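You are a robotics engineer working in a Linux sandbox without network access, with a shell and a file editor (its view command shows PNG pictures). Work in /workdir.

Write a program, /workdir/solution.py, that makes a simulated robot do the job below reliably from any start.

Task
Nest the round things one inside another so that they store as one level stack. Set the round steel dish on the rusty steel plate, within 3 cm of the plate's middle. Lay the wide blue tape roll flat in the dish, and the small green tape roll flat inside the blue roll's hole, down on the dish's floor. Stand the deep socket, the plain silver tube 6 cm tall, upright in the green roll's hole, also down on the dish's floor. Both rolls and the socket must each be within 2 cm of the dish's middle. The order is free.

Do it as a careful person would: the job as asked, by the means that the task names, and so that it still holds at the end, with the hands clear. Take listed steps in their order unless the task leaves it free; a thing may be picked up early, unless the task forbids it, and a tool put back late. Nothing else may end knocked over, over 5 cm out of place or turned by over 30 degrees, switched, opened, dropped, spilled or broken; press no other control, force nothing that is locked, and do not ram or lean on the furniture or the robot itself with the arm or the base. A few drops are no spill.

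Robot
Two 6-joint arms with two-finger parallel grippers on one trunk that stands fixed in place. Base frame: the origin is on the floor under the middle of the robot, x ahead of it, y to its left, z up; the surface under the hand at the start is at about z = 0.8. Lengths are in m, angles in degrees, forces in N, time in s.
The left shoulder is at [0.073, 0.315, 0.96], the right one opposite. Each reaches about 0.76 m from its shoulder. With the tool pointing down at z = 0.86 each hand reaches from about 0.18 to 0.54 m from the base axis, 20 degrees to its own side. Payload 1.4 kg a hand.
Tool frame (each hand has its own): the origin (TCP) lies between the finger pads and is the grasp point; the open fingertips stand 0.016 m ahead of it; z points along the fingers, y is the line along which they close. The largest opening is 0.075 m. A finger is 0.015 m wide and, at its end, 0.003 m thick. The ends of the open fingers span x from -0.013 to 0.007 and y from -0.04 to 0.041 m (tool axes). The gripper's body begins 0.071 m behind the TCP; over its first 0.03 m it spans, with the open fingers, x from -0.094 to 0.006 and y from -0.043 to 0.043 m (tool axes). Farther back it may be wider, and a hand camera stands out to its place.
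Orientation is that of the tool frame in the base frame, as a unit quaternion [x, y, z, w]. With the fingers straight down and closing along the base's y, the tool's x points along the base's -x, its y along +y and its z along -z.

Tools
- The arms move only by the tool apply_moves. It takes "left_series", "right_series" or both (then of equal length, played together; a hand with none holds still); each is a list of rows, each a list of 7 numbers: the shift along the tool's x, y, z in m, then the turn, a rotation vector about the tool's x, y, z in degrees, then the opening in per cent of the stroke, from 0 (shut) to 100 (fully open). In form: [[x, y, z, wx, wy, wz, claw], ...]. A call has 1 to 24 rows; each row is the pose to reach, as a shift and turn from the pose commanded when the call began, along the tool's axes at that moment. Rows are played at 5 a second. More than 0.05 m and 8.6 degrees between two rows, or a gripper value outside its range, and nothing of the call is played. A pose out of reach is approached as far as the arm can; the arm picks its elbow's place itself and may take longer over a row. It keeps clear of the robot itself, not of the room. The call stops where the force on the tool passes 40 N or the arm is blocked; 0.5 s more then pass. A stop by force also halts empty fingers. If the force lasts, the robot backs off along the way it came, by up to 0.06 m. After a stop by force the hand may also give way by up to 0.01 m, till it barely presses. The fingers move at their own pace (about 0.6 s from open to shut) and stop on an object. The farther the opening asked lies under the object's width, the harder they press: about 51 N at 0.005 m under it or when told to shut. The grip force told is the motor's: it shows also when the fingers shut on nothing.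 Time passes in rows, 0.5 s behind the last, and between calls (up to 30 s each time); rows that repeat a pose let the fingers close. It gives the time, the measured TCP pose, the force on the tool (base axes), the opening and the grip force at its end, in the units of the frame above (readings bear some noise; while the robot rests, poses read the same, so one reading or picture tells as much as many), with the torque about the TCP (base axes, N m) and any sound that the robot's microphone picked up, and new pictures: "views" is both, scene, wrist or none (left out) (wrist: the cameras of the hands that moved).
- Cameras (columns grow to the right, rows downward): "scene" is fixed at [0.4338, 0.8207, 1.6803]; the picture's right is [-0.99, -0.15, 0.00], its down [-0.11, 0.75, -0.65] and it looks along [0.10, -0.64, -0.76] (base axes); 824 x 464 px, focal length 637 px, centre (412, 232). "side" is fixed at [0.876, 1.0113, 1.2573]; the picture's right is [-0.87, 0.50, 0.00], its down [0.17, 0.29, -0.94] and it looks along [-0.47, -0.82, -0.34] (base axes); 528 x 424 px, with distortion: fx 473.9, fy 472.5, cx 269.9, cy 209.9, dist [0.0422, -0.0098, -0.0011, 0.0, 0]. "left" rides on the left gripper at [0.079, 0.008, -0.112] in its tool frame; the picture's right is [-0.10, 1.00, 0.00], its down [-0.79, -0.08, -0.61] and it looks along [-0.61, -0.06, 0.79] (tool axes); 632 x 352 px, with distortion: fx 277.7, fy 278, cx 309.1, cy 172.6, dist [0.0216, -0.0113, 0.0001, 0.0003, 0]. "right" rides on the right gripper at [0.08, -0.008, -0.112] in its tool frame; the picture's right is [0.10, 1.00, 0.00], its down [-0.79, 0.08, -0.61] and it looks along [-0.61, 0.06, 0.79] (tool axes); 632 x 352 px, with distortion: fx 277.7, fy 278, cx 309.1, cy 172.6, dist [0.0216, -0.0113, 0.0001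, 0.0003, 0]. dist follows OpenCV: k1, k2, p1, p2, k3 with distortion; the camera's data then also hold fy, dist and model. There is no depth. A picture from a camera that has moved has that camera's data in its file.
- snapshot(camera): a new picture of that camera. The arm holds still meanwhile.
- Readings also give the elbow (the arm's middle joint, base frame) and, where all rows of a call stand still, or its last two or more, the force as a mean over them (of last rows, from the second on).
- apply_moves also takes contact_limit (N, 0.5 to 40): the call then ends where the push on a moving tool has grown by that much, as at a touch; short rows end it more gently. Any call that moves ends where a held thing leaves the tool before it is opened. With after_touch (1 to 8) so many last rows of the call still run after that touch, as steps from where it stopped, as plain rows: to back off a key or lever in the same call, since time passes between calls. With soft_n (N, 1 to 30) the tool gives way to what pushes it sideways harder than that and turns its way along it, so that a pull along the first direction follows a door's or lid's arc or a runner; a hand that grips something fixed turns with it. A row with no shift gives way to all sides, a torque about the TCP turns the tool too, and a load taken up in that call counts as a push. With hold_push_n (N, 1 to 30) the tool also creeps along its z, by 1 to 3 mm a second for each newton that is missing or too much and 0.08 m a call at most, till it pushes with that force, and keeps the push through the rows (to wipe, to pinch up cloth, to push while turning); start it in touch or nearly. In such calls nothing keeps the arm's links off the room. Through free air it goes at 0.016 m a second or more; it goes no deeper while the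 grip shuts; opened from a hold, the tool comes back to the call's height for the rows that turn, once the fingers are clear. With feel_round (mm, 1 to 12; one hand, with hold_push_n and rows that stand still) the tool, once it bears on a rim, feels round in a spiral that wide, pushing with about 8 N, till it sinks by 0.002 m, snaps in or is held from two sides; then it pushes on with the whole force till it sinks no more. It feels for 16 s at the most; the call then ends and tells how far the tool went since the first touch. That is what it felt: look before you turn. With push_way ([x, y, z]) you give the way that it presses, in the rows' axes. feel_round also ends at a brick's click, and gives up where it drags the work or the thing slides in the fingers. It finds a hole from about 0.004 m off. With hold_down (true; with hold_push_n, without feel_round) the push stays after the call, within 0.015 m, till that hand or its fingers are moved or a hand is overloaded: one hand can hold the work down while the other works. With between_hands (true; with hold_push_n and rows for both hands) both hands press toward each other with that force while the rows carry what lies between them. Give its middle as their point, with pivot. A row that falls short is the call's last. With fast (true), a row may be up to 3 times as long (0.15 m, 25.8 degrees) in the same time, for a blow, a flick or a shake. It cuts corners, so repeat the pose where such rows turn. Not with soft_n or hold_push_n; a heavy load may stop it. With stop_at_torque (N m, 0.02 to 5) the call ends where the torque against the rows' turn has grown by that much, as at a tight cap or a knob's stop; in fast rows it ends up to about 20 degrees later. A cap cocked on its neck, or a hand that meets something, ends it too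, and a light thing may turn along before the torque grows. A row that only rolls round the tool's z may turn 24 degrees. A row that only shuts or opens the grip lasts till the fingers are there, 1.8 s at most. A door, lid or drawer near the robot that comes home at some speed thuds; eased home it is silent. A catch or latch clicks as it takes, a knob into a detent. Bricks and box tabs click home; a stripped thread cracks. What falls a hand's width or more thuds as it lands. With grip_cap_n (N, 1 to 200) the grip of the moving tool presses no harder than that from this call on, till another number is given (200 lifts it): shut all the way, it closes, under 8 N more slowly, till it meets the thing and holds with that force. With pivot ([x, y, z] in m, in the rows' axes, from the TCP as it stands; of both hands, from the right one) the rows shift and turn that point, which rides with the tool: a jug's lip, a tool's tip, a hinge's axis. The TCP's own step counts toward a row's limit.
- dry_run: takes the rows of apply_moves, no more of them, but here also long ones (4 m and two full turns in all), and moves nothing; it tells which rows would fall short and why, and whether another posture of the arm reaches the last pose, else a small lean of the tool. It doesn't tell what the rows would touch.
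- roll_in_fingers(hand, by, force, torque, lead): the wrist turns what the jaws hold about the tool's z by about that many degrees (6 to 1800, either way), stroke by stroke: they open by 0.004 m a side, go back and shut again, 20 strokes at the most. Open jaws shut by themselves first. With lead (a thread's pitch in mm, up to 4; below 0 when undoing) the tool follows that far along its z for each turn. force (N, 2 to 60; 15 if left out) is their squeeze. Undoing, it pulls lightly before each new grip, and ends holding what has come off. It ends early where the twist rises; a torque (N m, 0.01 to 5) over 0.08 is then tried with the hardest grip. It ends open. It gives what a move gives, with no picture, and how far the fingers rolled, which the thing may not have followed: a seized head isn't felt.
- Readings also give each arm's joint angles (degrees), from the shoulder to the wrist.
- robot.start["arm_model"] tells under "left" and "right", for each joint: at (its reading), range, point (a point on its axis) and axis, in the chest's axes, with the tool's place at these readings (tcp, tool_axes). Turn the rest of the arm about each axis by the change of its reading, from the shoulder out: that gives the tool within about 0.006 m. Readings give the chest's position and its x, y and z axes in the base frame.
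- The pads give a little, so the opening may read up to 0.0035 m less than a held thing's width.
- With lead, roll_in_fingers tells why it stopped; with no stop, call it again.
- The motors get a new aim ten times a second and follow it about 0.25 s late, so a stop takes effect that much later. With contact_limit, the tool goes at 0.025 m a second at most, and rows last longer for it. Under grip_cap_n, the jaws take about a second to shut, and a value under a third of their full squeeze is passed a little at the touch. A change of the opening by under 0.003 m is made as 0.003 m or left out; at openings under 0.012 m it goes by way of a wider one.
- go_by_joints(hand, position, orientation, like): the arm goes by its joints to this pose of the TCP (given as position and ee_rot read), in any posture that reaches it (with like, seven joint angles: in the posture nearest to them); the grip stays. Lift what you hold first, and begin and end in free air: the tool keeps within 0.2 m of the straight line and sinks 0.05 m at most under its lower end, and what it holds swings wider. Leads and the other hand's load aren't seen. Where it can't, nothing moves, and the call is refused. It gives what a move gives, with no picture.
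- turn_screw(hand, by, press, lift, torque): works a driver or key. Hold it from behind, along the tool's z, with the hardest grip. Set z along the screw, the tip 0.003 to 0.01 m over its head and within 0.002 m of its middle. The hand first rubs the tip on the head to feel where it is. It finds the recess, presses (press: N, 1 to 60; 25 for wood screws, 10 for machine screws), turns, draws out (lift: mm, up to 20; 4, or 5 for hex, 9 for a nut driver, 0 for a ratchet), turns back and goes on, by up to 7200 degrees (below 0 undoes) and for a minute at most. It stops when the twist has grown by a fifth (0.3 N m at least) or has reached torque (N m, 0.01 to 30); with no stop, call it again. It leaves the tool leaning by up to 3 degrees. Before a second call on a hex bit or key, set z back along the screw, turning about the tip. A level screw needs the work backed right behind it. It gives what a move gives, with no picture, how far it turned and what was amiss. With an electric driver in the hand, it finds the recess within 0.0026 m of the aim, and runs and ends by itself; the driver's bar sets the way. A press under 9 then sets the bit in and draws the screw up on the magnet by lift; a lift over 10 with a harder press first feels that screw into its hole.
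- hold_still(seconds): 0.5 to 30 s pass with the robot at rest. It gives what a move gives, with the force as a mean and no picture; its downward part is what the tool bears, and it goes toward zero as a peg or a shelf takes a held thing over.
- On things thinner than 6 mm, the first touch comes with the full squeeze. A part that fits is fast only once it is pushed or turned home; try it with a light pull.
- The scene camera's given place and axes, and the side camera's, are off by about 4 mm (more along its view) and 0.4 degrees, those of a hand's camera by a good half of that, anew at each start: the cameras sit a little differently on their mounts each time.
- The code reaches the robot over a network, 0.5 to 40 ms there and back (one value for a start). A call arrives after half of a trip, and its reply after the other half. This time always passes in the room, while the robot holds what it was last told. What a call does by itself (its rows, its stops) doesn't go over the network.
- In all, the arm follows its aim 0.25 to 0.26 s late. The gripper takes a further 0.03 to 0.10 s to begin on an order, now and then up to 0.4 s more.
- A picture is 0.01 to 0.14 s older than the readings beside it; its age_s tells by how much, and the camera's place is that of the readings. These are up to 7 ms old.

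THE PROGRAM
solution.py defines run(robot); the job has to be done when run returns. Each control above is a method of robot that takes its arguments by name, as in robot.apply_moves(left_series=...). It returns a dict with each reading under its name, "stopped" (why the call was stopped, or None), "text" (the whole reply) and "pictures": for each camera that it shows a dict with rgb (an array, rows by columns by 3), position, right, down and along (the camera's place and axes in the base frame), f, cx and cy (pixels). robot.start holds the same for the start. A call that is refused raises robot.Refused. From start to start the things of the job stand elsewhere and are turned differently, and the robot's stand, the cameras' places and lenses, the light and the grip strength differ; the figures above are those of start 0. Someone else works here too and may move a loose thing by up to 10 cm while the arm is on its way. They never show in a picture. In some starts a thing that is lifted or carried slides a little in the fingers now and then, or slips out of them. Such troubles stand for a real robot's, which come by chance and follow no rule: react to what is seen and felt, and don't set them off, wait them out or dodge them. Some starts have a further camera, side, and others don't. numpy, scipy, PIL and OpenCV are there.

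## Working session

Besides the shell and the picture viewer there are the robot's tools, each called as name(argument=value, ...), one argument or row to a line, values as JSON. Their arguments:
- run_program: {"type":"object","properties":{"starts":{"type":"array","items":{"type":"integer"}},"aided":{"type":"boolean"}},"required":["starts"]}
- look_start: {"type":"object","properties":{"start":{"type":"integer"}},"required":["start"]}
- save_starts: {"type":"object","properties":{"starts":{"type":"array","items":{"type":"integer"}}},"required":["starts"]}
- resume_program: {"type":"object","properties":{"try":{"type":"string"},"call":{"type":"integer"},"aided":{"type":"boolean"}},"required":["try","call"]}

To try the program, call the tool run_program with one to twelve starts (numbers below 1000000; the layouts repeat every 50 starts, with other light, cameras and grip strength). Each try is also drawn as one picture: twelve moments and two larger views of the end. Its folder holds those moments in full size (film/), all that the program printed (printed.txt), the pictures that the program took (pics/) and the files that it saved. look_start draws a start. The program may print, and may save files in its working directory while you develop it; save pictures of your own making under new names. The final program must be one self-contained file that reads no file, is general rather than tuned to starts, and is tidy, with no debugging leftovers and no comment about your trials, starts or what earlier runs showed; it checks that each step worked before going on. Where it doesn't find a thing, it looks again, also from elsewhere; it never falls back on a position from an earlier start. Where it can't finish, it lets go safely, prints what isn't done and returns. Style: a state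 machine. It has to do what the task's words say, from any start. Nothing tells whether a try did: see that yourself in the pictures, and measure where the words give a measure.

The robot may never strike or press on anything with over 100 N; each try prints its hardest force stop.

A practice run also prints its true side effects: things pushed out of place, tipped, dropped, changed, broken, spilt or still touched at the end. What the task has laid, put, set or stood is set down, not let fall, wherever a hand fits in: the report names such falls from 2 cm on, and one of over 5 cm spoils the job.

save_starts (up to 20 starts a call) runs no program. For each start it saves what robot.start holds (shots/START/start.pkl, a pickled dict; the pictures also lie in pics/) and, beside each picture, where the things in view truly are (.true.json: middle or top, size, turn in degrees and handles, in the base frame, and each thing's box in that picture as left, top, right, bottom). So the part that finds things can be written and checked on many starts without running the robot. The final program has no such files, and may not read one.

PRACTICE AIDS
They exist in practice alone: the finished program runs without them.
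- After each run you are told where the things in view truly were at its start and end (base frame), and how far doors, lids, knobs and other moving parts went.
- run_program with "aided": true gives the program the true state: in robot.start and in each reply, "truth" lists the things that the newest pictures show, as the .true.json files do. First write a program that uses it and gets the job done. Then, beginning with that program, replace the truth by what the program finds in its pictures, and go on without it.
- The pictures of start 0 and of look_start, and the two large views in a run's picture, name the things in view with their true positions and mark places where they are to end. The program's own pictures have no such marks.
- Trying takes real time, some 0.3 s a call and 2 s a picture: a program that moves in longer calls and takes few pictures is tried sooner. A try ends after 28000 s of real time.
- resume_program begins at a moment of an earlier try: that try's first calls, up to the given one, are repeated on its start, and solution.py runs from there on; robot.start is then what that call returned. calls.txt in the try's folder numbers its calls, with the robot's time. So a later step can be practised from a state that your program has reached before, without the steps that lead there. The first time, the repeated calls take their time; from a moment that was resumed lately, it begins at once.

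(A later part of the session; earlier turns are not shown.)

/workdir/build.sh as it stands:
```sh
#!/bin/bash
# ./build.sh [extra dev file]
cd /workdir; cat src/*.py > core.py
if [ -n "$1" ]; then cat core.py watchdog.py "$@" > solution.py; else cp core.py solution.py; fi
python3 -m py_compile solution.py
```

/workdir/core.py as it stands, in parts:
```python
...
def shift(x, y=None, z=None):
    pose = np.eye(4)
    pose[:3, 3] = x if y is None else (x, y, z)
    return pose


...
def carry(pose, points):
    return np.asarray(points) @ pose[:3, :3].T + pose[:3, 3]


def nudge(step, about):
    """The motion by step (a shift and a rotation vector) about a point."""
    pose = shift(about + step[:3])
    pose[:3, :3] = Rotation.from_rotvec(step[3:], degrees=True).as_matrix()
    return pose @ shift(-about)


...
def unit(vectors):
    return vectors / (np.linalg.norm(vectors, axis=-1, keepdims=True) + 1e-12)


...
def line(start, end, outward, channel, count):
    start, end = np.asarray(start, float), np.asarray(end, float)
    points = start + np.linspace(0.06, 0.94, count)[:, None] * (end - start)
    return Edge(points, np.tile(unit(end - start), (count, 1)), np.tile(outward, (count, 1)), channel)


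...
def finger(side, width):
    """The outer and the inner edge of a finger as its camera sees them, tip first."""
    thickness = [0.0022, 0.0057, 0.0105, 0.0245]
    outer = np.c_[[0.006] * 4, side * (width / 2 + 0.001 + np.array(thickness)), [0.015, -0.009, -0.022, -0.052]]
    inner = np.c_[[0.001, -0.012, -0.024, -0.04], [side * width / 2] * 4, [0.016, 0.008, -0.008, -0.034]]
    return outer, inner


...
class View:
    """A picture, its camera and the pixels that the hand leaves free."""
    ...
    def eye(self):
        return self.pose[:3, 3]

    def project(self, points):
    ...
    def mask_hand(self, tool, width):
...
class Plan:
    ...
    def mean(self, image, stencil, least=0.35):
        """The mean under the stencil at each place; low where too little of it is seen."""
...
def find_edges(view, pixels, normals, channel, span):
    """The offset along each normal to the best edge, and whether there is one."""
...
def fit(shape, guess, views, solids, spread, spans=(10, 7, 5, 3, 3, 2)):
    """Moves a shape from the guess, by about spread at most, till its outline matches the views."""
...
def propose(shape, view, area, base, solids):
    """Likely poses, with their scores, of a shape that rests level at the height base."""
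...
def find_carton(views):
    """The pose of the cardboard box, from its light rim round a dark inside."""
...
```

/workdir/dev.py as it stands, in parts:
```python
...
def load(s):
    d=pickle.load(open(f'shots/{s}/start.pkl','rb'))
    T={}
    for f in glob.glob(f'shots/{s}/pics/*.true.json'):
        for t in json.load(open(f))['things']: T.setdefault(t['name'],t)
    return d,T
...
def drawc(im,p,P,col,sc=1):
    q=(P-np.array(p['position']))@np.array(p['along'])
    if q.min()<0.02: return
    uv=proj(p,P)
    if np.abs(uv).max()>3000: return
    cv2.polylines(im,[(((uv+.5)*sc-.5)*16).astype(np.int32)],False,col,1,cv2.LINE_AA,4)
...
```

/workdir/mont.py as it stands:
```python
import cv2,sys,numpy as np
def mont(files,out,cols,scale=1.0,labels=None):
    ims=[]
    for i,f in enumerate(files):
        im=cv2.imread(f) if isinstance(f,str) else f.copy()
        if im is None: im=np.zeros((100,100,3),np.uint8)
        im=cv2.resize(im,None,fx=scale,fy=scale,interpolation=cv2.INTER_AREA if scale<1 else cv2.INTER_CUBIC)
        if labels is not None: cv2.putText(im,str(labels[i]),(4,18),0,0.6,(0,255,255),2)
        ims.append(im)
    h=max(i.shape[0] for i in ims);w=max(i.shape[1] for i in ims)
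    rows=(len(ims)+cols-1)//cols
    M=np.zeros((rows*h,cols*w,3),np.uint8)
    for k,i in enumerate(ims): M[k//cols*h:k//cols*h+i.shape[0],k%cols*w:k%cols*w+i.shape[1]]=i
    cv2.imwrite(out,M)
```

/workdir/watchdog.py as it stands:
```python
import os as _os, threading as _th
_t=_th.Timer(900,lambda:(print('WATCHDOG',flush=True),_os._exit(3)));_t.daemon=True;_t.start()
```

View /workdir/start0/pics/000_scene.png

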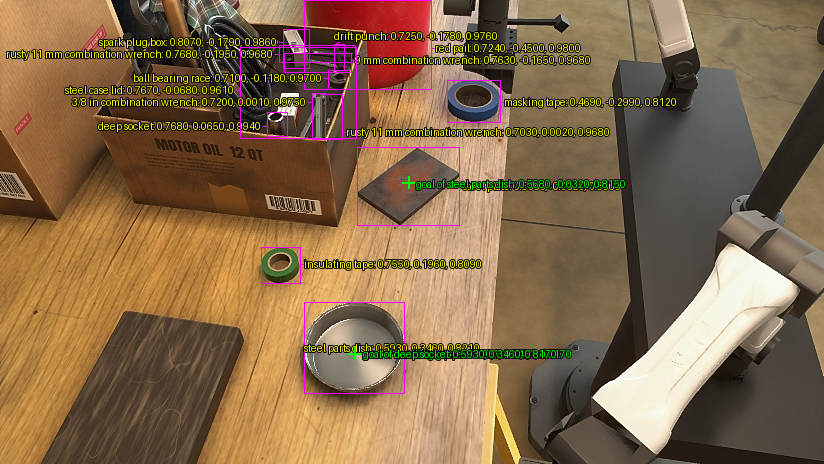

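View /workdir/start0/pics/000_side.png

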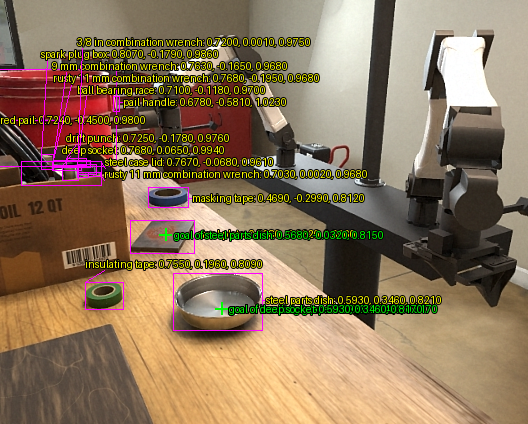

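```bash
cd /workdir; cat > t2.py <<'E'
from dev import *
import core as C,time,sys
np.set_printoptions(precision=3,suppress=True,linewidth=190)
N={'steel plate':C.PLATE,'steel parts dish':C.DISH,'masking tape':C.BLUE,'insulating tape':C.GREEN,'deep socket':C.SOCKET}
for s in range(0,40):
    d,T=load(s);so=np.array(T['deep socket']['centre']);t=time.time()
    V=[C.View(d['pictures'][c]) for c in('scene','side')];o=[]
    _,P=C.find_carton(V[:1])
    for n,sh in N.items():
        c=np.array(T[n]['centre'])
        if sh is C.SOCKET: area=((P[0,3]-.19,P[0,3]+.19),(P[1,3]-.16,P[1,3]+.16));base=.964;sol=[]
        else: area=((.2,.9),(-.5,.6));base=.8;sol=[(C.CARTON,P)]
        pr=C.propose(sh,V[0],area,base,sol)
        if not pr: o+=['NONE','|'];continue
        f=C.fit(sh,pr[0][1],V[:1],sol,C.RESTING,(4,3,2))
        o+=[[round(p[0],1) for p in pr],((f.pose[:2,3]-c[:2])*1000).round().astype(int),round(f.share,1),'|']
    print(s,*o,round(time.time()-t,1))
E
./build.sh; timeout 500 python3 t2.py
```

```text
0 [1.2, 0.6] [ 0 -7] 1.0 | [1.5, 0.8] [ 1 -3] 1.0 | [0.5] [-2 -9] 1.0 | [0.9] [ 2 -6] 1.0 | [1.0, 0.7] [  2 -11] 0.6 | 4.4
1 [0.6, 0.5] [ 5 -3] 1.0 | [0.9, 0.7] [ 5 -3] 0.9 | [0.8] [ 5 -4] 1.0 | [0.8] [ 4 -2] 0.9 | [1.3, 0.8] [ 4 -2] 0.9 | 4.5
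2 [0.8, 0.5] [ -8 -11] 1.0 | [1.5, 1.2] [-6 -6] 0.9 | [0.5] [ -7 -13] 0.9 | [0.4] [-5 -7] 1.0 | [0.8, 0.7] [-5 -7] 0.9 | 4.5
3 [0.7, 0.6] [ 3 -1] 0.9 | [1.0, 0.7] [26  6] 0.6 | [0.6] [4 0] 1.0 | [0.7] [ 1 -1] 0.9 | [0.8, 0.8] [1 2] 0.7 | 4.1
4 [0.7, 0.4] [-1  1] 1.0 | [1.0, 0.9] [-2  4] 0.9 | [0.6] [ 0 -1] 0.9 | [0.4] [0 6] 1.0 | [0.8, 0.6] [1 1] 0.9 | 4.4
5 [0.8, 0.5] [-2 -2] 1.0 | [1.2, 0.8] [-4 -3] 1.0 | [0.4] [-2  0] 1.0 | [0.8] [-5 -1] 0.9 | [1.1, 0.7] [-3  0] 0.8 | 4.6
6 [0.7, 0.4] [-10  -9] 1.0 | [0.9, 0.7] [-7 -7] 0.8 | [0.7] [-11 -10] 1.0 | [0.6] [-8 -8] 0.9 | [0.8, 0.7] [-7 -7] 0.9 | 4.3
7 [1.1, 0.6] [ 0 -1] 1.0 | [1.5, 0.9] [1 1] 1.0 | [0.7] [ 1 -1] 1.0 | [0.8] [1 0] 0.9 | [0.9, 0.5] [0 1] 0.6 | 3.9
8 [0.9, 0.4] [ -1 -10] 1.0 | [1.0, 0.8] [-2 -7] 0.9 | [0.6, 0.5] [ -2 -12] 1.0 | [0.8] [-2 -6] 0.9 | [1.4, 1.0] [-1 -4] 0.9 | 4.2
9 [0.4, 0.4] [ 328 -549] 0.4 | [1.0, 0.9] [5 1] 0.9 | [0.6] [5 4] 1.0 | [0.8] [2 1] 0.9 | [0.9, 0.7] [1 3] 0.8 | 4.2
10 [0.7, 0.5] [ 310 -512] 0.4 | [1.1, 0.8] [-3 -2] 0.9 | [0.6] [-4 -8] 1.0 | [0.8] [-2 -3] 0.9 | [0.8, 0.8] [-2 -3] 0.7 | 4.5
11 [1.0, 0.6] [-135 -373] 0.3 | [1.1, 0.8] [-3 -2] 1.0 | [0.6] [-3 -8] 1.0 | [0.5] [ 0 -2] 0.9 | [0.9, 0.8] [-2 -4] 0.9 | 4.5
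12 [0.7, 0.5] [-4 -6] 0.8 | [1.3, 0.8] [-4 -1] 0.9 | [0.7] [-4 -9] 1.0 | [0.9] [-5 -2] 1.0 | [0.9, 0.7] [-1 -5] 0.5 | 4.6
13 [0.9, 0.6] [16  5] 1.0 | [1.5, 1.0] [13  3] 1.0 | [0.5] [16  8] 1.0 | [0.6] [11  3] 0.9 | [0.8, 0.7] [10  3] 0.8 | 4.2
14 [1.1, 0.6] [-1 -4] 1.0 | [1.4, 0.9] [-1 -1] 1.0 | [0.4] [-2 -3] 1.0 | [0.8] [ 0 -3] 0.9 | [0.9, 0.7] [ 112 -197] 0.8 | 4.2
15 [0.9, 0.6] [-6  4] 1.0 | [1.2, 0.9] [-3  4] 1.0 | [0.7, 0.4] [-6  3] 1.0 | [0.4] [-4  3] 0.9 | [0.9, 0.8] [-4  3] 1.0 | 4.3
16 [0.6, 0.3] [4 0] 1.0 | [1.2, 0.8] [5 0] 1.0 | [0.8, 0.3] [5 2] 1.0 | [0.6] [4 0] 1.0 | [0.9, 0.8] [-33   4] 0.5 | 4.8
17 [0.7, 0.4] [0 3] 1.0 | [1.0, 0.6] [-3  2] 0.9 | [0.4] [1 3] 1.0 | [0.7] [-4  4] 0.9 | [0.6, 0.6] [-1  2] 1.0 | 4.4
18 [1.3, 0.6] [-8  6] 1.0 | [1.5, 0.6] [-5  4] 0.9 | [0.7] [-9 12] 1.0 | [0.8] [-8  4] 1.0 | [1.1, 0.7] [-7  2] 0.9 | 4.5
19 [0.6, 0.4] [ -19 -379] 0.5 | [1.3, 0.8] [-3 -6] 1.0 | NONE | [0.4] [-1 -6] 0.9 | [1.0, 0.7] [-3 -8] 0.8 | 4.4
20 [1.1, 0.6] [-1 -1] 1.0 | [1.5, 0.9] [0 1] 1.0 | [0.5] [-2  0] 1.0 | [0.8] [-1 -2] 0.9 | [0.9, 0.6] [ 0 -4] 0.5 | 4.4
21 [1.2, 0.6] [ 5 -1] 1.0 | [1.4, 0.7] [4 1] 1.0 | [0.6] [ 4 -1] 1.0 | [0.7] [4 0] 1.0 | [0.9, 0.9] [ 8 -5] 0.8 | 4.0
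22 [0.4, 0.4] [ -64 -590] 0.5 | [1.2, 0.9] [-2  2] 0.9 | [0.6] [-1  3] 0.9 | [0.8] [-3  2] 0.9 | [0.8, 0.7] [-3  2] 0.8 | 4.1
23 [0.9, 0.5] [-9 -1] 1.0 | [1.6, 0.7] [-8  0] 1.0 | [0.8] [-10  -2] 1.0 | [0.8] [-11  -1] 1.0 | [1.1, 0.8] [-6 -2] 0.9 | 4.5
24 [1.1, 0.5] [ -4 -15] 1.0 | [1.4, 1.0] [ -4 -10] 1.0 | [0.5] [ -4 -15] 1.0 | [0.8] [ -3 -10] 1.0 | [0.8, 0.8] [ -15 -168] 0.5 | 4.6
25 [1.1, 0.6] [4 2] 1.0 | [1.1, 0.6] [4 3] 0.9 | [0.8, 0.3] [3 2] 1.0 | [0.7] [4 4] 0.9 | [1.1, 0.6] [11  0] 0.9 | 4.3
26 [1.0, 0.6] [ 1 -1] 1.0 | [1.4, 0.7] [2 0] 1.0 | [0.7] [ 1 -2] 1.0 | [0.9] [ 3 -1] 1.0 | [1.1, 0.7] [ 4 -3] 0.8 | 4.5
27 [1.0, 0.5] [4 4] 1.0 | [1.3, 1.0] [6 4] 0.9 | [0.5] [7 8] 1.0 | [0.8] [5 3] 0.9 | [0.9, 0.7] [5 6] 0.6 | 4.5
28 [0.7, 0.5] [-5  2] 0.7 | [0.8, 0.6] [  93 -772] 0.5 | [0.7] [-6  1] 1.0 | NONE | [0.7, 0.6] [-2 -2] 0.9 | 4.2
29 [0.6, 0.5] [-2 -4] 1.0 | [1.3, 0.8] [ 3 -4] 1.0 | [0.8, 0.3] [-4 -6] 1.0 | [0.8] [ 3 -4] 0.9 | [0.9, 0.8] [ 0 -3] 0.9 | 4.6
30 [1.1, 0.6] [-8  3] 1.0 | [1.1, 0.6] [-4  3] 0.8 | [0.7] [-9  5] 1.0 | [0.8, 0.3] [-7  2] 1.0 | [1.1, 0.7] [-8  1] 0.8 | 4.7
31 [0.7, 0.6] [  39 -454] 0.6 | [1.1, 0.7] [4 6] 1.0 | [0.8, 0.4] [4 2] 1.0 | [0.8, 0.4] [9 5] 0.9 | [1.3, 0.7] [6 4] 0.9 | 4.5
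32 [0.6, 0.5] [-12   5] 1.0 | [1.4, 1.2] [ 232 -592] 0.5 | [0.6] [-13   5] 1.0 | [0.6] [-11   2] 0.9 | [1.3, 0.7] [-12   1] 1.0 | 4.4
33 [0.9, 0.7] [-2  7] 1.0 | [1.5, 1.0] [-3  6] 1.0 | [0.7] [-1 10] 1.0 | [0.8] [-4  7] 1.0 | [1.0, 0.8] [-2 11] 0.7 | 4.1
34 [0.9, 0.7] [10  2] 1.0 | [1.5, 0.7] [10  3] 0.9 | [0.6] [9 1] 1.0 | [0.8] [10  3] 0.9 | [0.7, 0.7] [8 1] 0.9 | 4.1
35 [1.0, 0.7] [-2 -9] 1.0 | [1.6, 1.1] [ 1 -6] 1.0 | [0.5] [ -3 -10] 1.0 | [0.7] [ 0 -7] 0.9 | [0.9, 0.7] [-2 -7] 0.8 | 4.1
36 [0.7, 0.5] [-8  7] 1.0 | [1.2, 0.7] [-7  8] 1.0 | [0.6] [-8  6] 1.0 | [0.6] [-6  7] 0.9 | [1.1, 0.7] [-6  5] 0.9 | 4.7
37 [0.9, 0.6] [-12 -13] 1.0 | [1.3, 0.9] [-10  -9] 1.0 | [0.6, 0.4] [-13 -18] 1.0 | [0.5] [-7 -9] 0.9 | [1.0, 0.8] [ -9 -11] 0.7 | 4.5
38 [0.8, 0.8] [-240 -371] 0.7 | [1.0, 0.8] [-1  1] 1.0 | [0.5] [0 3] 0.9 | [0.5] [-3  3] 0.9 | [0.6, 0.6] [ -37 -184] 0.5 | 4.3
39 [1.2, 0.7] [0 1] 1.0 | [1.5, 0.9] [2 2] 1.0 | [0.6] [-2  2] 1.0 | [0.8] [ 4 -1] 0.9 | [1.0, 0.6] [ 3 -8] 0.7 | 4.2
```

```bash
cd /workdir; cat > t3.py <<'E'
from dev import *
ims=[];S=[9,10,11,19,22,28,31,38]
for s in S:
    d,T=load(s);ims.append(np.ascontiguousarray(d['pictures']['scene']['rgb'][...,::-1]))
mont(ims,'v/a.png',2,1.0,S)
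E
python3 t3.py
```

```text
(no output)
```

View /workdir/v/a.png

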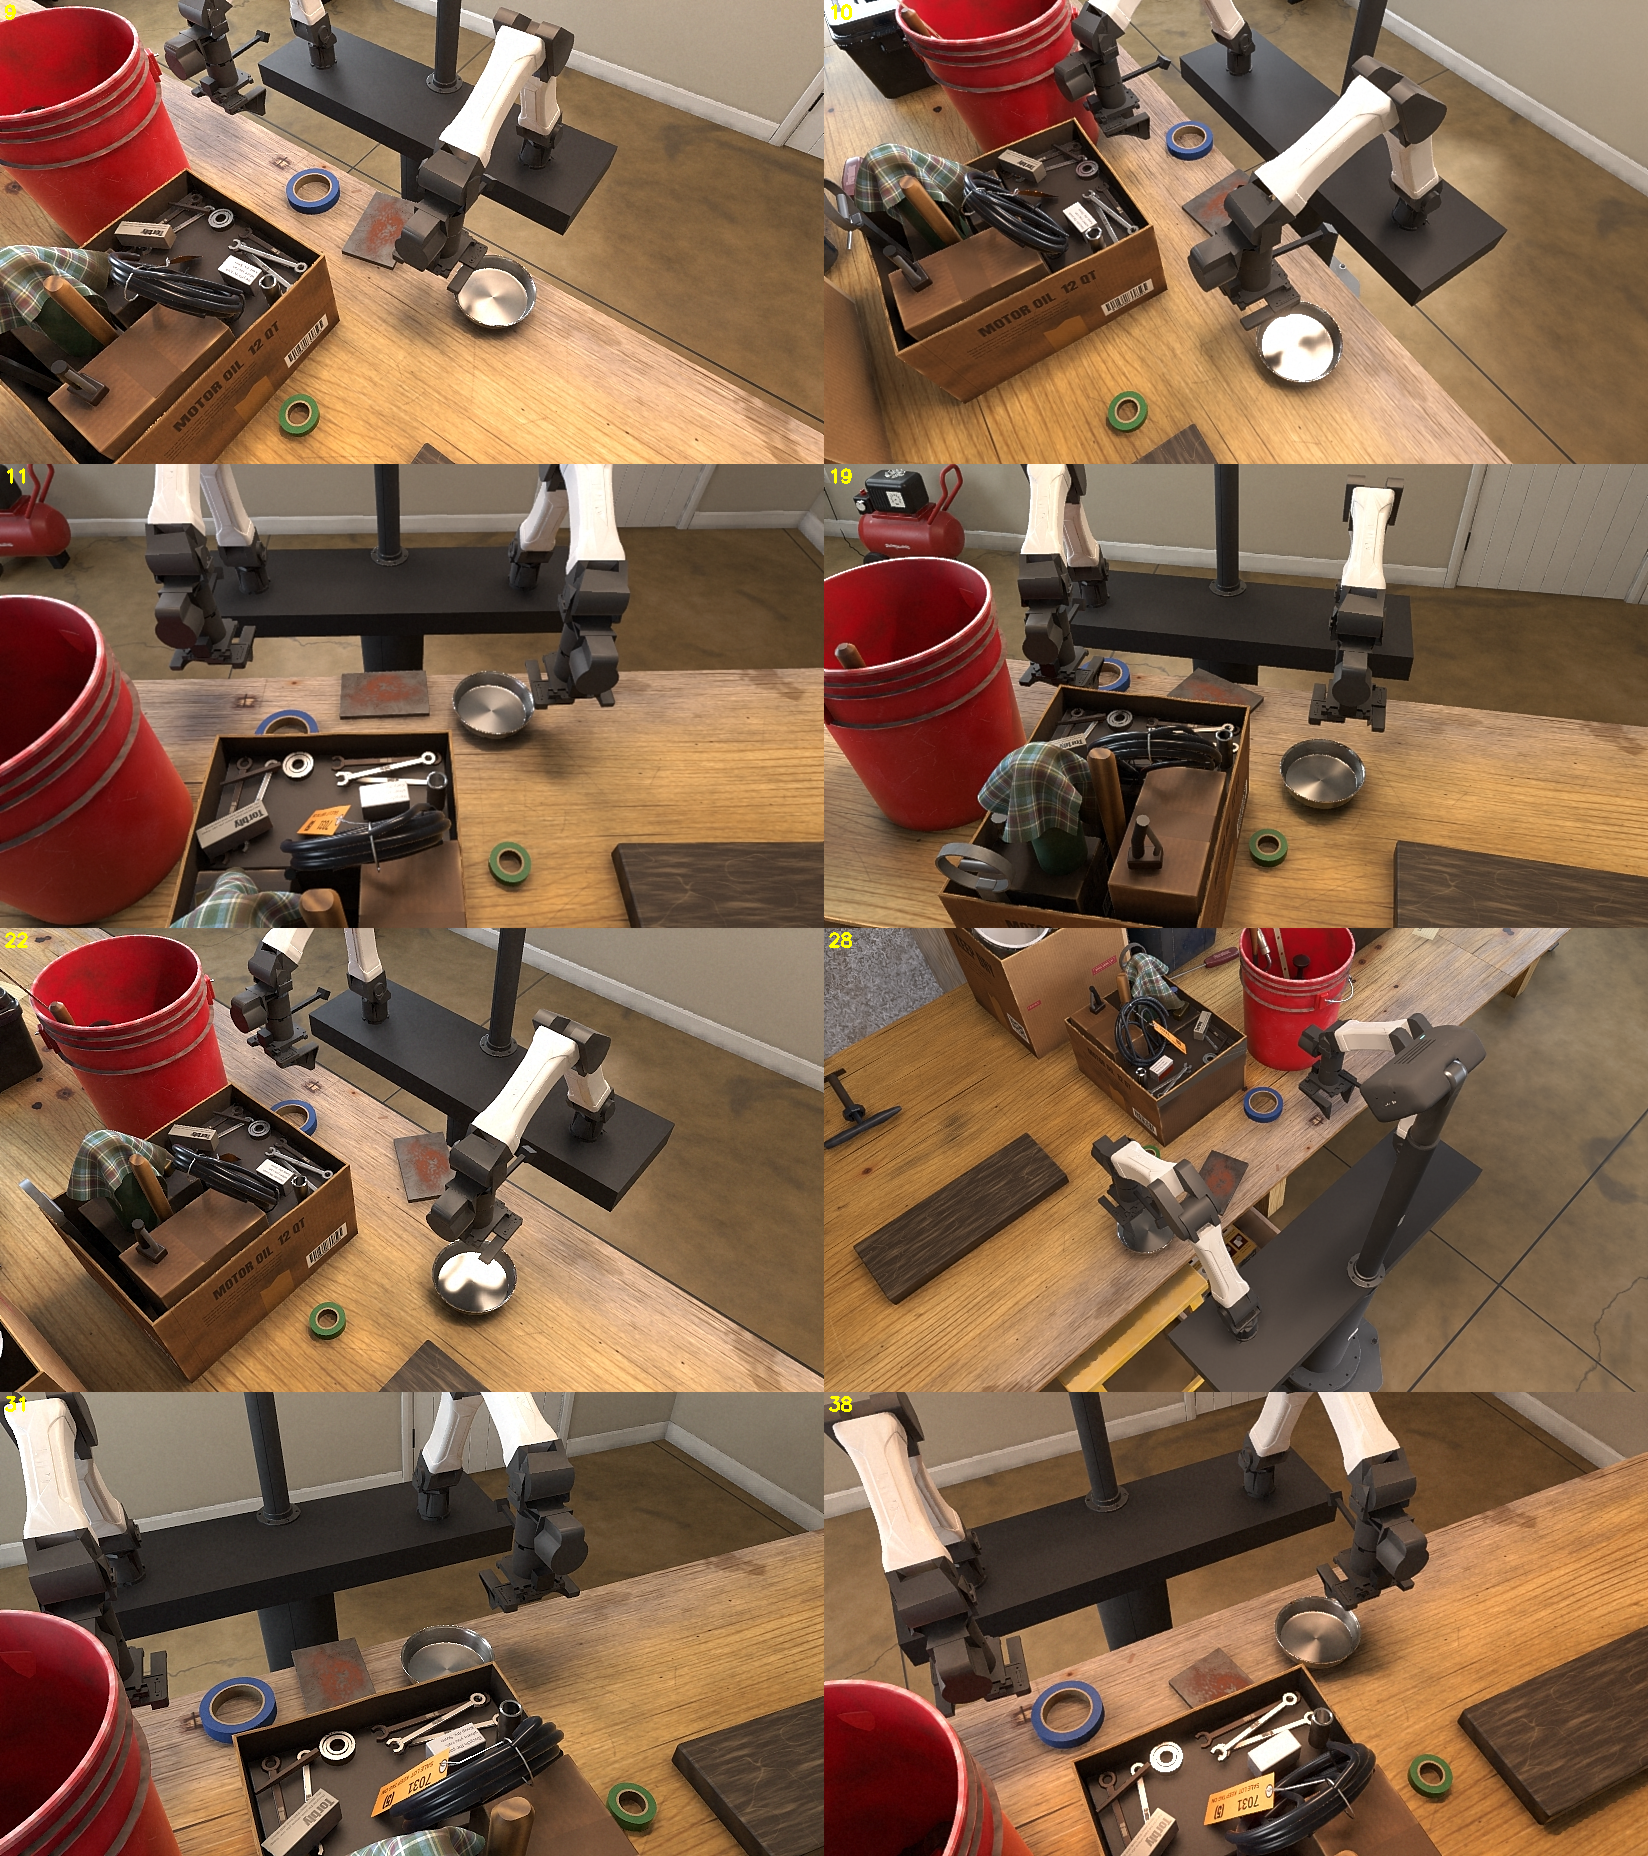

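```bash
cd /workdir; python3 cal3.py; grep -m12 step runs/004_start0/printed.txt | cut -c1-230; python3 - <<'E'
from dev import *
d,T=load(0)
print(d.keys());print({k:v for k,v in d['pictures']['left'].items() if k!='rgb'})
for k,v in T.items(): print(v)
E
```

```text
tool 0 rms [1.26 1.27 1.28 0.43 0.38 0.18] [-3.95  0.08  0.31 -1.8  -0.83  2.72]
tool 3 rms [0.83 1.13 1.03 0.49 0.22 0.32] [ 2.41  1.09  1.16 -0.93 -0.92 -2.82]
tool 4 rms [2.2  2.67 1.25 0.54 0.29 0.26] [ 6.41  0.29 -3.2   1.16  0.4  -3.75]
tool 13 rms [0.97 0.91 1.65 0.35 0.16 0.13] [ 0.99  0.98 -0.45 -0.13 -0.01 -2.65]
tool+base 0 rms [0.58 1.12 0.96 0.43 0.38 0.17] 
tool+base 3 rms [0.57 1.05 0.93 0.5  0.22 0.32] 
tool+base 4 rms [1.22 1.37 1.17 0.54 0.29 0.26] 
tool+base 13 rms [0.46 0.85 1.32 0.36 0.13 0.13] 
+joint 0 rms [0.41 0.81 0.45 0.15 0.1  0.14] 
+joint 3 rms [0.54 0.7  0.38 0.18 0.15 0.16] 
+joint 4 rms [0.8  0.6  0.78 0.24 0.19 0.14] 
+joint 13 rms [0.43 0.61 1.3  0.33 0.14 0.13] 
+sag 0 rms [0.36 0.82 0.45 0.15 0.07 0.13] 
+sag 3 rms [0.38 0.68 0.36 0.18 0.08 0.15] 
+sag 4 rms [0.59 0.61 0.67 0.22 0.11 0.13] 
+sag 13 rms [0.4  0.59 1.29 0.31 0.12 0.13] 
+lash 0 rms [0.32 0.52 0.42 0.14 0.06 0.08] [-3.53  2.94 -0.19 -0.02 -0.16  1.98 -2.81 -2.17  0.15 -0.    0.91 -0.26  0.17 -1.    2.15 -0.03 -0.    0.04  0.01  0.15  0.38  0.   -0.15 -0.04 -0.02 -0.02 -0.08 -0.05]
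+lash 3 rms [0.41 0.55 0.36 0.16 0.07 0.1 ] [ 2.06 -0.9   1.93 -0.27 -0.04 -2.96 -3.61  1.5  -0.07 -0.29  0.12 -0.36 -0.1  -1.02  0.84  0.03 -0.    0.01  0.07  0.35  0.37 -0.   -0.07  0.02 -0.02 -0.04 -0.09 -0.09]
+lash 4 rms [0.54 0.57 0.7  0.19 0.09 0.12] [ 1.4  -2.46 -4.57 -0.01 -0.52 -3.46  3.57  1.57 -0.37 -0.52 -0.61 -0.52  0.09  0.89 -0.9   0.05 -0.    0.05  0.08  0.48  0.43  0.   -0.06 -0.01 -0.07 -0.12 -0.08 -0.02]
+lash 13 rms [0.48 0.58 1.26 0.3  0.12 0.12] [-0.18 -1.26 -1.66 -0.2  -0.22 -2.47 -0.2   1.25 -0.1   0.01 -0.26 -0.19  0.2  -0.08 -0.09  0.03  0.    0.07 -0.05  0.22  0.11 -0.   -0.03 -0.05 -0.07 -0.1   0.01 -0.02]
step left t 48.5 cmd [0.4197 0.1787 0.8994] err mm [ 0.6243 -0.9914  5.6303] deg [-0.67 -0.68 -0.24] F [-1.5, 1.1, 0.5] w 0.0 q [18.7, 12.4, 0.0, 109.2, 33.0, 89.9, 0.3] 
step left t 49.3 cmd [0.4193 0.1774 0.8987] err mm [0.3553 0.3161 4.0588] deg [-0.3  -0.67 -0.23] F [-2.1, 1.7, -0.2] w 0.0 q [18.9, 12.7, 0.0, 109.2, 33.0, 90.3, 0.2] 
step left t 50.0 cmd [0.419  0.1761 0.8981] err mm [-0.607   0.0224  2.6853] deg [-0.38 -0.45 -0.19] F [-3.9, 2.5, -0.7] w 0.0 q [19.2, 13.0, 0.0, 109.2, 33.1, 90.6, 0.7] 
step left t 50.9 cmd [0.4187 0.1748 0.8975] err mm [-0.9625  0.4276  1.6098] deg [-0.48 -0.2  -0.02] F [-7.6, 3.7, -2.3] w 0.0 q [19.4, 13.5, 0.0, 108.9, 33.5, 90.7, 1.1] 
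step left t 51.6 cmd [0.4183 0.1735 0.8969] err mm [-1.1114  0.7316  2.2325] deg [-0.68 -0.45 -0.35] F [-2.8, 2.3, -0.9] w 0.0 q [19.6, 13.5, 0.0, 108.8, 33.6, 90.8, 1.1] 
step left t 52.4 cmd [0.418  0.1722 0.8962] err mm [-1.6538  0.7343  1.2531] deg [-0.2   0.06  0.04] F [-3.6, 1.6, -1.2] w 0.0 q [20.1, 14.2, 0.0, 108.2, 34.4, 91.5, 1.7] 
step left t 53.1 cmd [0.4176 0.1709 0.8956] err mm [-1.7895  0.1357  1.6718] deg [-0.44 -0.27 -0.16] F [-3.3, 0.9, 0.0] w 0.0 q [20.4, 14.2, 0.0, 108.2, 34.3, 91.6, 2.0] 
step left t 53.9 cmd [0.418  0.1722 0.8962] err mm [-1.9538 -0.6657  0.9531] deg [-0.29  0.07 -0.09] F [-3.5, 1.1, -1.4] w 0.0 q [20.3, 14.2, 0.0, 108.2, 34.3, 91.6, 2.0] 
step left t 54.7 cmd [0.4183 0.1735 0.8969] err mm [-1.9114 -0.6684  0.4325] deg [-0.06  0.29  0.11] F [-2.8, 0.3, -0.4] w 0.0 q [20.1, 14.2, 0.0, 108.1, 34.4, 91.5, 1.8] 
step left t 55.4 cmd [0.4187 0.1748 0.8975] err mm [ 0.7375 -1.6724  0.5098] deg [-0.13 -0.14  0.05] F [-0.7, -0.3, 0.1] w 0.0 q [19.8, 14.2, 0.0, 108.2, 33.7, 91.3, 1.5] 
step left t 56.2 cmd [0.419  0.1761 0.8981] err mm [ 1.093  -1.1776 -0.2147] deg [0.23 0.07 0.17] F [0.6, -1.1, -0.5] w 0.0 q [19.6, 14.2, 0.0, 108.2, 33.7, 91.2, 1.1] 
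step left t 56.9 cmd [0.4193 0.1774 0.8987] err mm [ 0.9553 -1.3839 -0.8412] deg [0.2  0.34 0.44] F [2.1, -1.3, -0.8] w 0.0 q [19.2, 14.2, 0.0, 108.2, 33.7, 90.9, 1.1] 
dict_keys(['stopped', 'text', 't', 'left_position', 'left_ee_rot', 'left_contact_force', 'left_torque', 'left_width', 'left_grip_force', 'left_joint angles', 'left_elbow', 'right_position', 'right_ee_rot', 'right_contact_force', 'right_torque', 'right_width', 'right_grip_force', 'right_joint angles', 'right_elbow', 'chest position', 'chest axes', 'pictures', 'arm_model'])
{'position': array([0.1832, 0.6002, 0.9995]), 'right': array([0.0947, 0.9954, 0.0165]), 'down': array([ 0.7858, -0.085 ,  0.6126]), 'along': array([ 0.6113, -0.0451, -0.7902]), 'f': 277.7, 'cx': 309.1, 'cy': 172.6, 'fy': 278.0, 'dist': array([ 0.0216, -0.0113,  0.0001,  0.0003,  0.    ]), 'model': 'radial', 'age_s': 0.019}
{'name': 'steel parts dish', 'centre': [0.593, 0.346, 0.821], 'size': [0.15, 0.146, 0.042], 'yaw': -159.0, 'tilt': 0, 'foot_top_z': [0.8, 0.842], 'box': [173, 273, 262, 330]}
{'name': 'steel plate', 'centre': [0.568, -0.032, 0.806], 'size': [0.17, 0.11, 0.012], 'yaw': 57.0, 'tilt': 0, 'foot_top_z': [0.8, 0.812], 'box': [130, 220, 194, 253]}
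{'name': 'masking tape', 'centre': [0.469, -0.299, 0.812], 'size': [0.112, 0.112, 0.025], 'yaw': -59.0, 'tilt': 0, 'foot_top_z': [0.8, 0.825], 'box': [148, 187, 188, 207]}
{'name': 'insulating tape', 'centre': [0.755, 0.196, 0.809], 'size': [0.062, 0.062, 0.019], 'yaw': -165.0, 'tilt': 0, 'foot_top_z': [0.8, 0.819], 'box': [85, 282, 123, 309]}
{'name': 'deep socket', 'centre': [0.768, 0.065, 0.994], 'size': [0.025, 0.025, 0.06], 'yaw': -90.0, 'tilt': 0, 'foot_top_z': [0.964, 1.024], 'box': [62, 165, 78, 180]}
{'name': 'drift punch', 'centre': [0.725, -0.178, 0.976], 'size': [0.08, 0.01, 0.01], 'yaw': -70.0, 'tilt': 1, 'foot_top_z': [0.97, 0.982], 'box': [66, 158, 86, 165]}
{'name': 'red pail', 'centre': [0.724, -0.45, 0.98], 'size': [0.294, 0.312, 0.361], 'yaw': -90.0, 'tilt': 0, 'foot_top_z': [0.8, 1.161], 'box': [-1, 69, 116, 166]}
{'name': 'ball bearing race', 'centre': [0.71, -0.118, 0.97], 'size': [0.04, 0.039, 0.012], 'yaw': -90.0, 'tilt': 0, 'foot_top_z': [0.964, 0.976], 'box': [77, 164, 96, 174]}
{'name': 'rusty 11 mm combination wrench', 'centre': [0.768, -0.195, 0.968], 'size': [0.153, 0.022, 0.007], 'yaw': -2.0, 'tilt': 0, 'foot_top_z': [0.964, 0.971], 'box': [53, 160, 90, 167]}
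{'name': '9 mm combination wrench', 'centre': [0.763, -0.165, 0.968], 'size': [0.133, 0.02, 0.007], 'yaw': -10.0, 'tilt': 0, 'foot_top_z': [0.964, 0.971], 'box': [52, 165, 81, 170]}
{'name': 'pail handle', 'centre': [0.678, -0.581, 1.023], 'handles': [[0.672, -0.598, 1.013]], 'moves': 'turns', 'axis': [-0.95, 0.33, 0.0], 'pivot': [0.724, -0.45, 1.098], 'now': -0.0, 'shut_open': [0.0, 237.0], 'box': [113, 96, 119, 111]}
{'name': 'spark plug box', 'centre': [0.807, -0.179, 0.986], 'size': [0.08, 0.026, 0.03], 'yaw': -60.0, 'tilt': 3, 'foot_top_z': [0.97, 1.002], 'box': [41, 154, 53, 169]}
{'name': 'steel case lid', 'centre': [0.767, -0.068, 0.961], 'handles': [[0.69, -0.068, 0.961]], 'moves': 'turns', 'axis': [0.0, 1.0, 0.0], 'pivot': [0.845, -0.068, 0.96], 'now': -0.0, 'shut_open': [0.0, 100.0], 'box': [21, 161, 101, 185]}
{'name': '3/8 in combination wrench', 'centre': [0.72, 0.001, 0.975], 'size': [0.138, 0.02, 0.007], 'yaw': -76.0, 'tilt': 0, 'foot_top_z': [0.971, 0.978], 'box': [77, 172, 88, 177]}
```

```bash
cd /workdir; cat > t4.py <<'E'
from dev import *
import core as C
from scipy.spatial.transform import Rotation as Rot
ims=[]
for s,h in[(0,'left'),(2,'right'),(5,'left'),(7,'right')]:
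    d,T=load(s);p=d['pictures'][h];V=C.View(p)
    tool=C.shift(d[h+'_position']);tool[:3,:3]=Rot.from_quat(d[h+'_ee_rot']).as_matrix()
    V.mask_hand(tool,d[h+'_width'])
    im=np.ascontiguousarray((255*(p['rgb'][...,::-1]/255.)**.55).astype(np.uint8));im=cv2.resize(im,None,fx=2,fy=2,interpolation=cv2.INTER_CUBIC)
    for side in(-1,1):
        for e,c in zip(C.finger(side,d[h+'_width']),((0,0,255),(0,255,0))): drawc(im,p,C.carry(tool,e),c,2)
    cs,_=cv2.findContours((V.free>0).astype(np.uint8),cv2.RETR_LIST,cv2.CHAIN_APPROX_NONE);cv2.drawContours(im,[c*2 for c in cs],-1,(255,0,0),1)
    ims.append(im[200:,200:1100])
mont(ims,'v/a.png',2)
E
python3 t4.py
```

```text
(no output)
```

View /workdir/v/a.png

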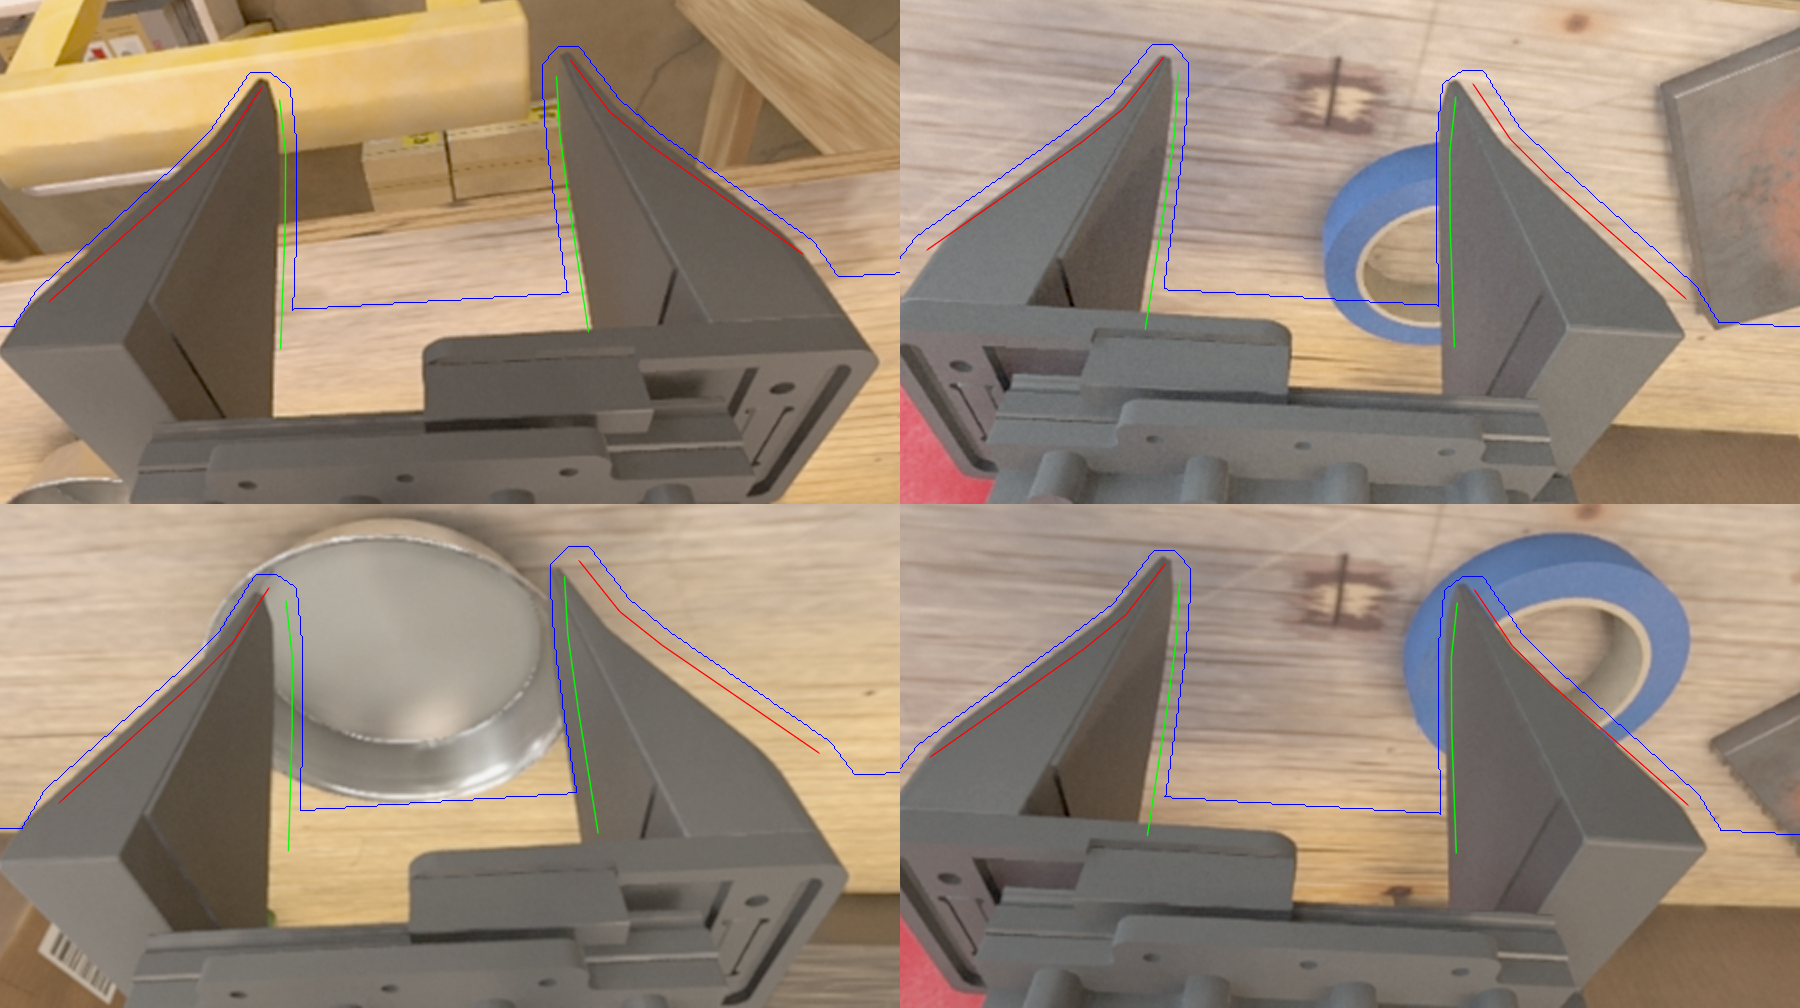

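```bash
cd /workdir; cat > t5.py <<'E'
from dev import *
import core as C
from scipy.spatial.transform import Rotation as Rot
from scipy.optimize import least_squares
np.set_printoptions(precision=2,suppress=True,linewidth=170)
ZO=np.array([0.0145,0.004,-0.008,-0.022,-0.048]);ZI=np.array([0.015,0.008,-0.008,-0.03])
def knots(P,side,w):
    return np.c_[[.006]*5,side*(w/2+P[:5]/1000),ZO],np.c_[P[5:9]/1000,[side*(w/2+P[9]/1000)]*4,ZI]
def pts(P,w):
    o=[]
    for side in(-1,1):
        for e,sg in zip(knots(P,side,w),(1,-1)):
            for a,b in zip(e,e[1:]): o.append(C.line(a,b,[0,side*sg,0],'',8))
    return [np.vstack([getattr(e,k) for e in o]) for k in('points','along','outward')]
D=[]
for s in range(40):
  d,T=load(s)
  for h in('left','right'):
    V=C.View(d['pictures'][h]);tool=C.shift(d[h+'_position']);tool[:3,:3]=Rot.from_quat(d[h+'_ee_rot']).as_matrix()
    V.pose=np.linalg.inv(tool)@V.pose;D.append((V,d[h+'_width']))
P=np.array([3,5,7,11.5,24,1,-12,-24,-38,0.]);X=np.zeros((80,6))
def prj(V,P,w,x,d=0): return V.project(C.carry(C.nudge(x*[1e-3,1e-3,1e-3,1,1,1],V.eye),pts(P,w)[0]+d))
for span in(14,10,6,4,3,2,2):
    H=np.diag(np.r_[[1]*5,[.1]*4,1,np.tile(1/np.array([2,2,2,.25,.25,.25])**2,80)]);g=np.r_[np.zeros(10),-(X/np.array([2,2,2,.25,.25,.25])**2).ravel()];R=[]
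    for k,(V,w) in enumerate(D):
        _,al,ou=pts(P,w);p=prj(V,P,w,X[k]);n=C.unit(prj(V,P,w,X[k],al*1e-4)-p)[:,::-1]*[1,-1];n*=np.sign(((prj(V,P,w,X[k],ou*1e-4)-p)*n).sum(1))[:,None]
        off,ok=C.find_edges(V,p,n,'dark',span);wt=ok/(1+(off/(span*.4))**2)**2
        J=np.array([((prj(V,P+e[:10]*.01,w,X[k]+e[10:]*.01)-p)*n).sum(1)*100 for e in np.eye(16)]).T
        ix=np.r_[np.arange(10),10+6*k+np.arange(6)];H[np.ix_(ix,ix)]+=J.T@(J*wt[:,None]);g[ix]+=J.T@(wt*off);R.append(np.where(ok,off,np.nan))
    d=np.linalg.solve(H,g);P+=d[:10];X+=d[10:].reshape(80,6)
    print(span,P,np.nanmedian(np.abs(R)),X.mean(0),X.std(0))
print(np.nanmedian(R,0).reshape(-1,8))
print(np.abs(X).max(0));print(np.sort(np.nanmean(np.abs(R)<1,1))[:8])
E
timeout 500 python3 t5.py
```

```text
14 [  2.52   4.63   6.43  11.29  22.36  -3.29 -13.2  -24.09 -37.79   0.31] 2.812165006995201 [ 0.23 -0.18  0.18  0.04  0.01  0.01] [1.93 1.31 1.9  0.18 0.2  0.13]
10 [  3.01   4.98   6.87  11.9   22.99  -8.23 -14.44 -25.53 -39.15   0.65] 0.2808014675974846 [-0.15 -0.22 -0.25  0.08 -0.02 -0.01] [2.1  1.5  2.07 0.16 0.12 0.1 ]
6 [  3.56   5.47   7.43  12.72  23.73  -9.62 -16.27 -27.26 -40.87   1.1 ] 0.17933563888072968 [-0.65 -0.23 -0.6   0.08 -0.05 -0.01] [2.12 1.52 2.15 0.13 0.1  0.09]
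4 [  3.87   5.77   7.76  13.24  24.14 -10.77 -17.43 -28.02 -41.78   1.33] 0.15281984210014343 [-0.94 -0.22 -0.81  0.08 -0.06 -0.  ] [2.13 1.53 2.18 0.13 0.1  0.08]
3 [  4.01   5.91   7.92  13.47  24.33 -11.16 -17.84 -28.31 -42.17   1.42] 0.14054061472415924 [-1.08 -0.22 -0.9   0.08 -0.06 -0.  ] [2.13 1.53 2.19 0.13 0.09 0.08]
2 [  4.04   5.94   7.95  13.51  24.37 -11.04 -17.77 -28.22 -42.12   1.41] 0.13662315160036087 [-1.11 -0.24 -0.91  0.07 -0.06 -0.  ] [2.12 1.53 2.16 0.12 0.09 0.08]
2 [  4.05   5.95   7.96  13.54  24.39 -11.03 -17.77 -28.21 -42.14   1.42] 0.13220304250717163 [-1.12 -0.24 -0.91  0.07 -0.06 -0.  ] [2.12 1.53 2.15 0.12 0.09 0.08]
[[-0.04 -0.05 -0.05 -0.07 -0.08 -0.08 -0.1  -0.1 ]
 [-0.1  -0.07 -0.03 -0.02 -0.    0.03  0.05  0.09]
 [-0.04 -0.27 -0.21 -0.14 -0.13 -0.08 -0.02  0.04]
 [ 0.04  0.02  0.    0.05  0.01  0.02  0.01 -0.26]
 [ 0.08  0.04 -0.   -0.02 -0.04 -0.05 -0.08 -0.11]
 [-0.06  0.04  0.02  0.01 -0.04 -0.07 -0.07 -0.1 ]
 [-0.12 -0.16 -0.19 -0.28 -0.19 -0.26 -0.04 -0.28]
 [ 0.07  0.05  0.05  0.06  0.04  0.02  0.02  0.04]
 [ 0.02  0.05  0.08  0.09  0.12  0.16  0.18  0.22]
 [ 0.05 -0.19 -0.17 -0.11 -0.09 -0.03  0.01  0.05]
 [ 0.1   0.05  0.1   0.06  0.05  0.04  0.04 -0.26]
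 [ 0.08  0.06  0.09  0.1   0.05  0.08  0.08  0.04]
 [ 0.08  0.18  0.2   0.16  0.16  0.11  0.06  0.06]
 [ 0.03  0.02 -0.04 -0.02 -0.05 -0.03 -0.13  0.03]]
[6.02 4.75 6.88 0.32 0.3  0.22]
[0.6  0.77 0.78 0.81 0.83 0.85 0.87 0.88]
```

```bash
cd /workdir; sed -i 's/P=np.array(\[3,5,7,11.5,24,1,-12,-24,-38,0.\])/P=np.array([3,5,7,11.5,23,-9,-15,-26,-39,0.5])/; s/\[.1\]\*4,1,/[.1]*4,1e9,/' t5.py; timeout 500 python3 t5.py | sed -n 7p; python3 - <<'E'
import pickle,numpy as np
L=pickle.load(open('runs/003_start1/log.pkl','rb'))
for i,(tag,h,p,R,d) in enumerate(L): print(i,tag,h,np.round(p,3),np.round(np.degrees(np.arccos(-R[2,2]))),d[h+'_width'],list(d.get('pictures',{})))
E
```

```text
2 [  3.38   5.3    7.26  12.67  23.58  -7.28 -14.23 -25.32 -39.12   0.5 ] 0.13984599709510803 [-0.34 -0.26 -1.27  0.06 -0.04 -0.01] [2.09 1.51 2.11 0.11 0.09 0.08]
0 up left [0.398 0.303 1.005] 0.0 0.075 []
1 dish1 left [0.363 0.243 0.95 ] nan 0.075 ['scene', 'left']
2 dish2 left [0.363 0.243 0.89 ] nan 0.075 ['left']
3 survey left [0.45 0.28 1.05] 20.0 0.0 ['left']
4 green1 left [0.541 0.225 0.93 ] 45.0 0.038 ['left']
5 s0 left [0.55 0.25 1.15] 60.0 0.075 ['left']
6 s1 left [0.648 0.09  1.154] 70.0 0.075 ['left']
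7 s2 left [0.678 0.08  1.104] 80.0 0.075 ['scene', 'left']<stdin>:3: RuntimeWarning: invalid value encountered in arccos
Traceback (most recent call last):
  File "<stdin>", line 3, in <module>
TypeError: unsupported operand type(s) for *: 'NoneType' and 'float'
```

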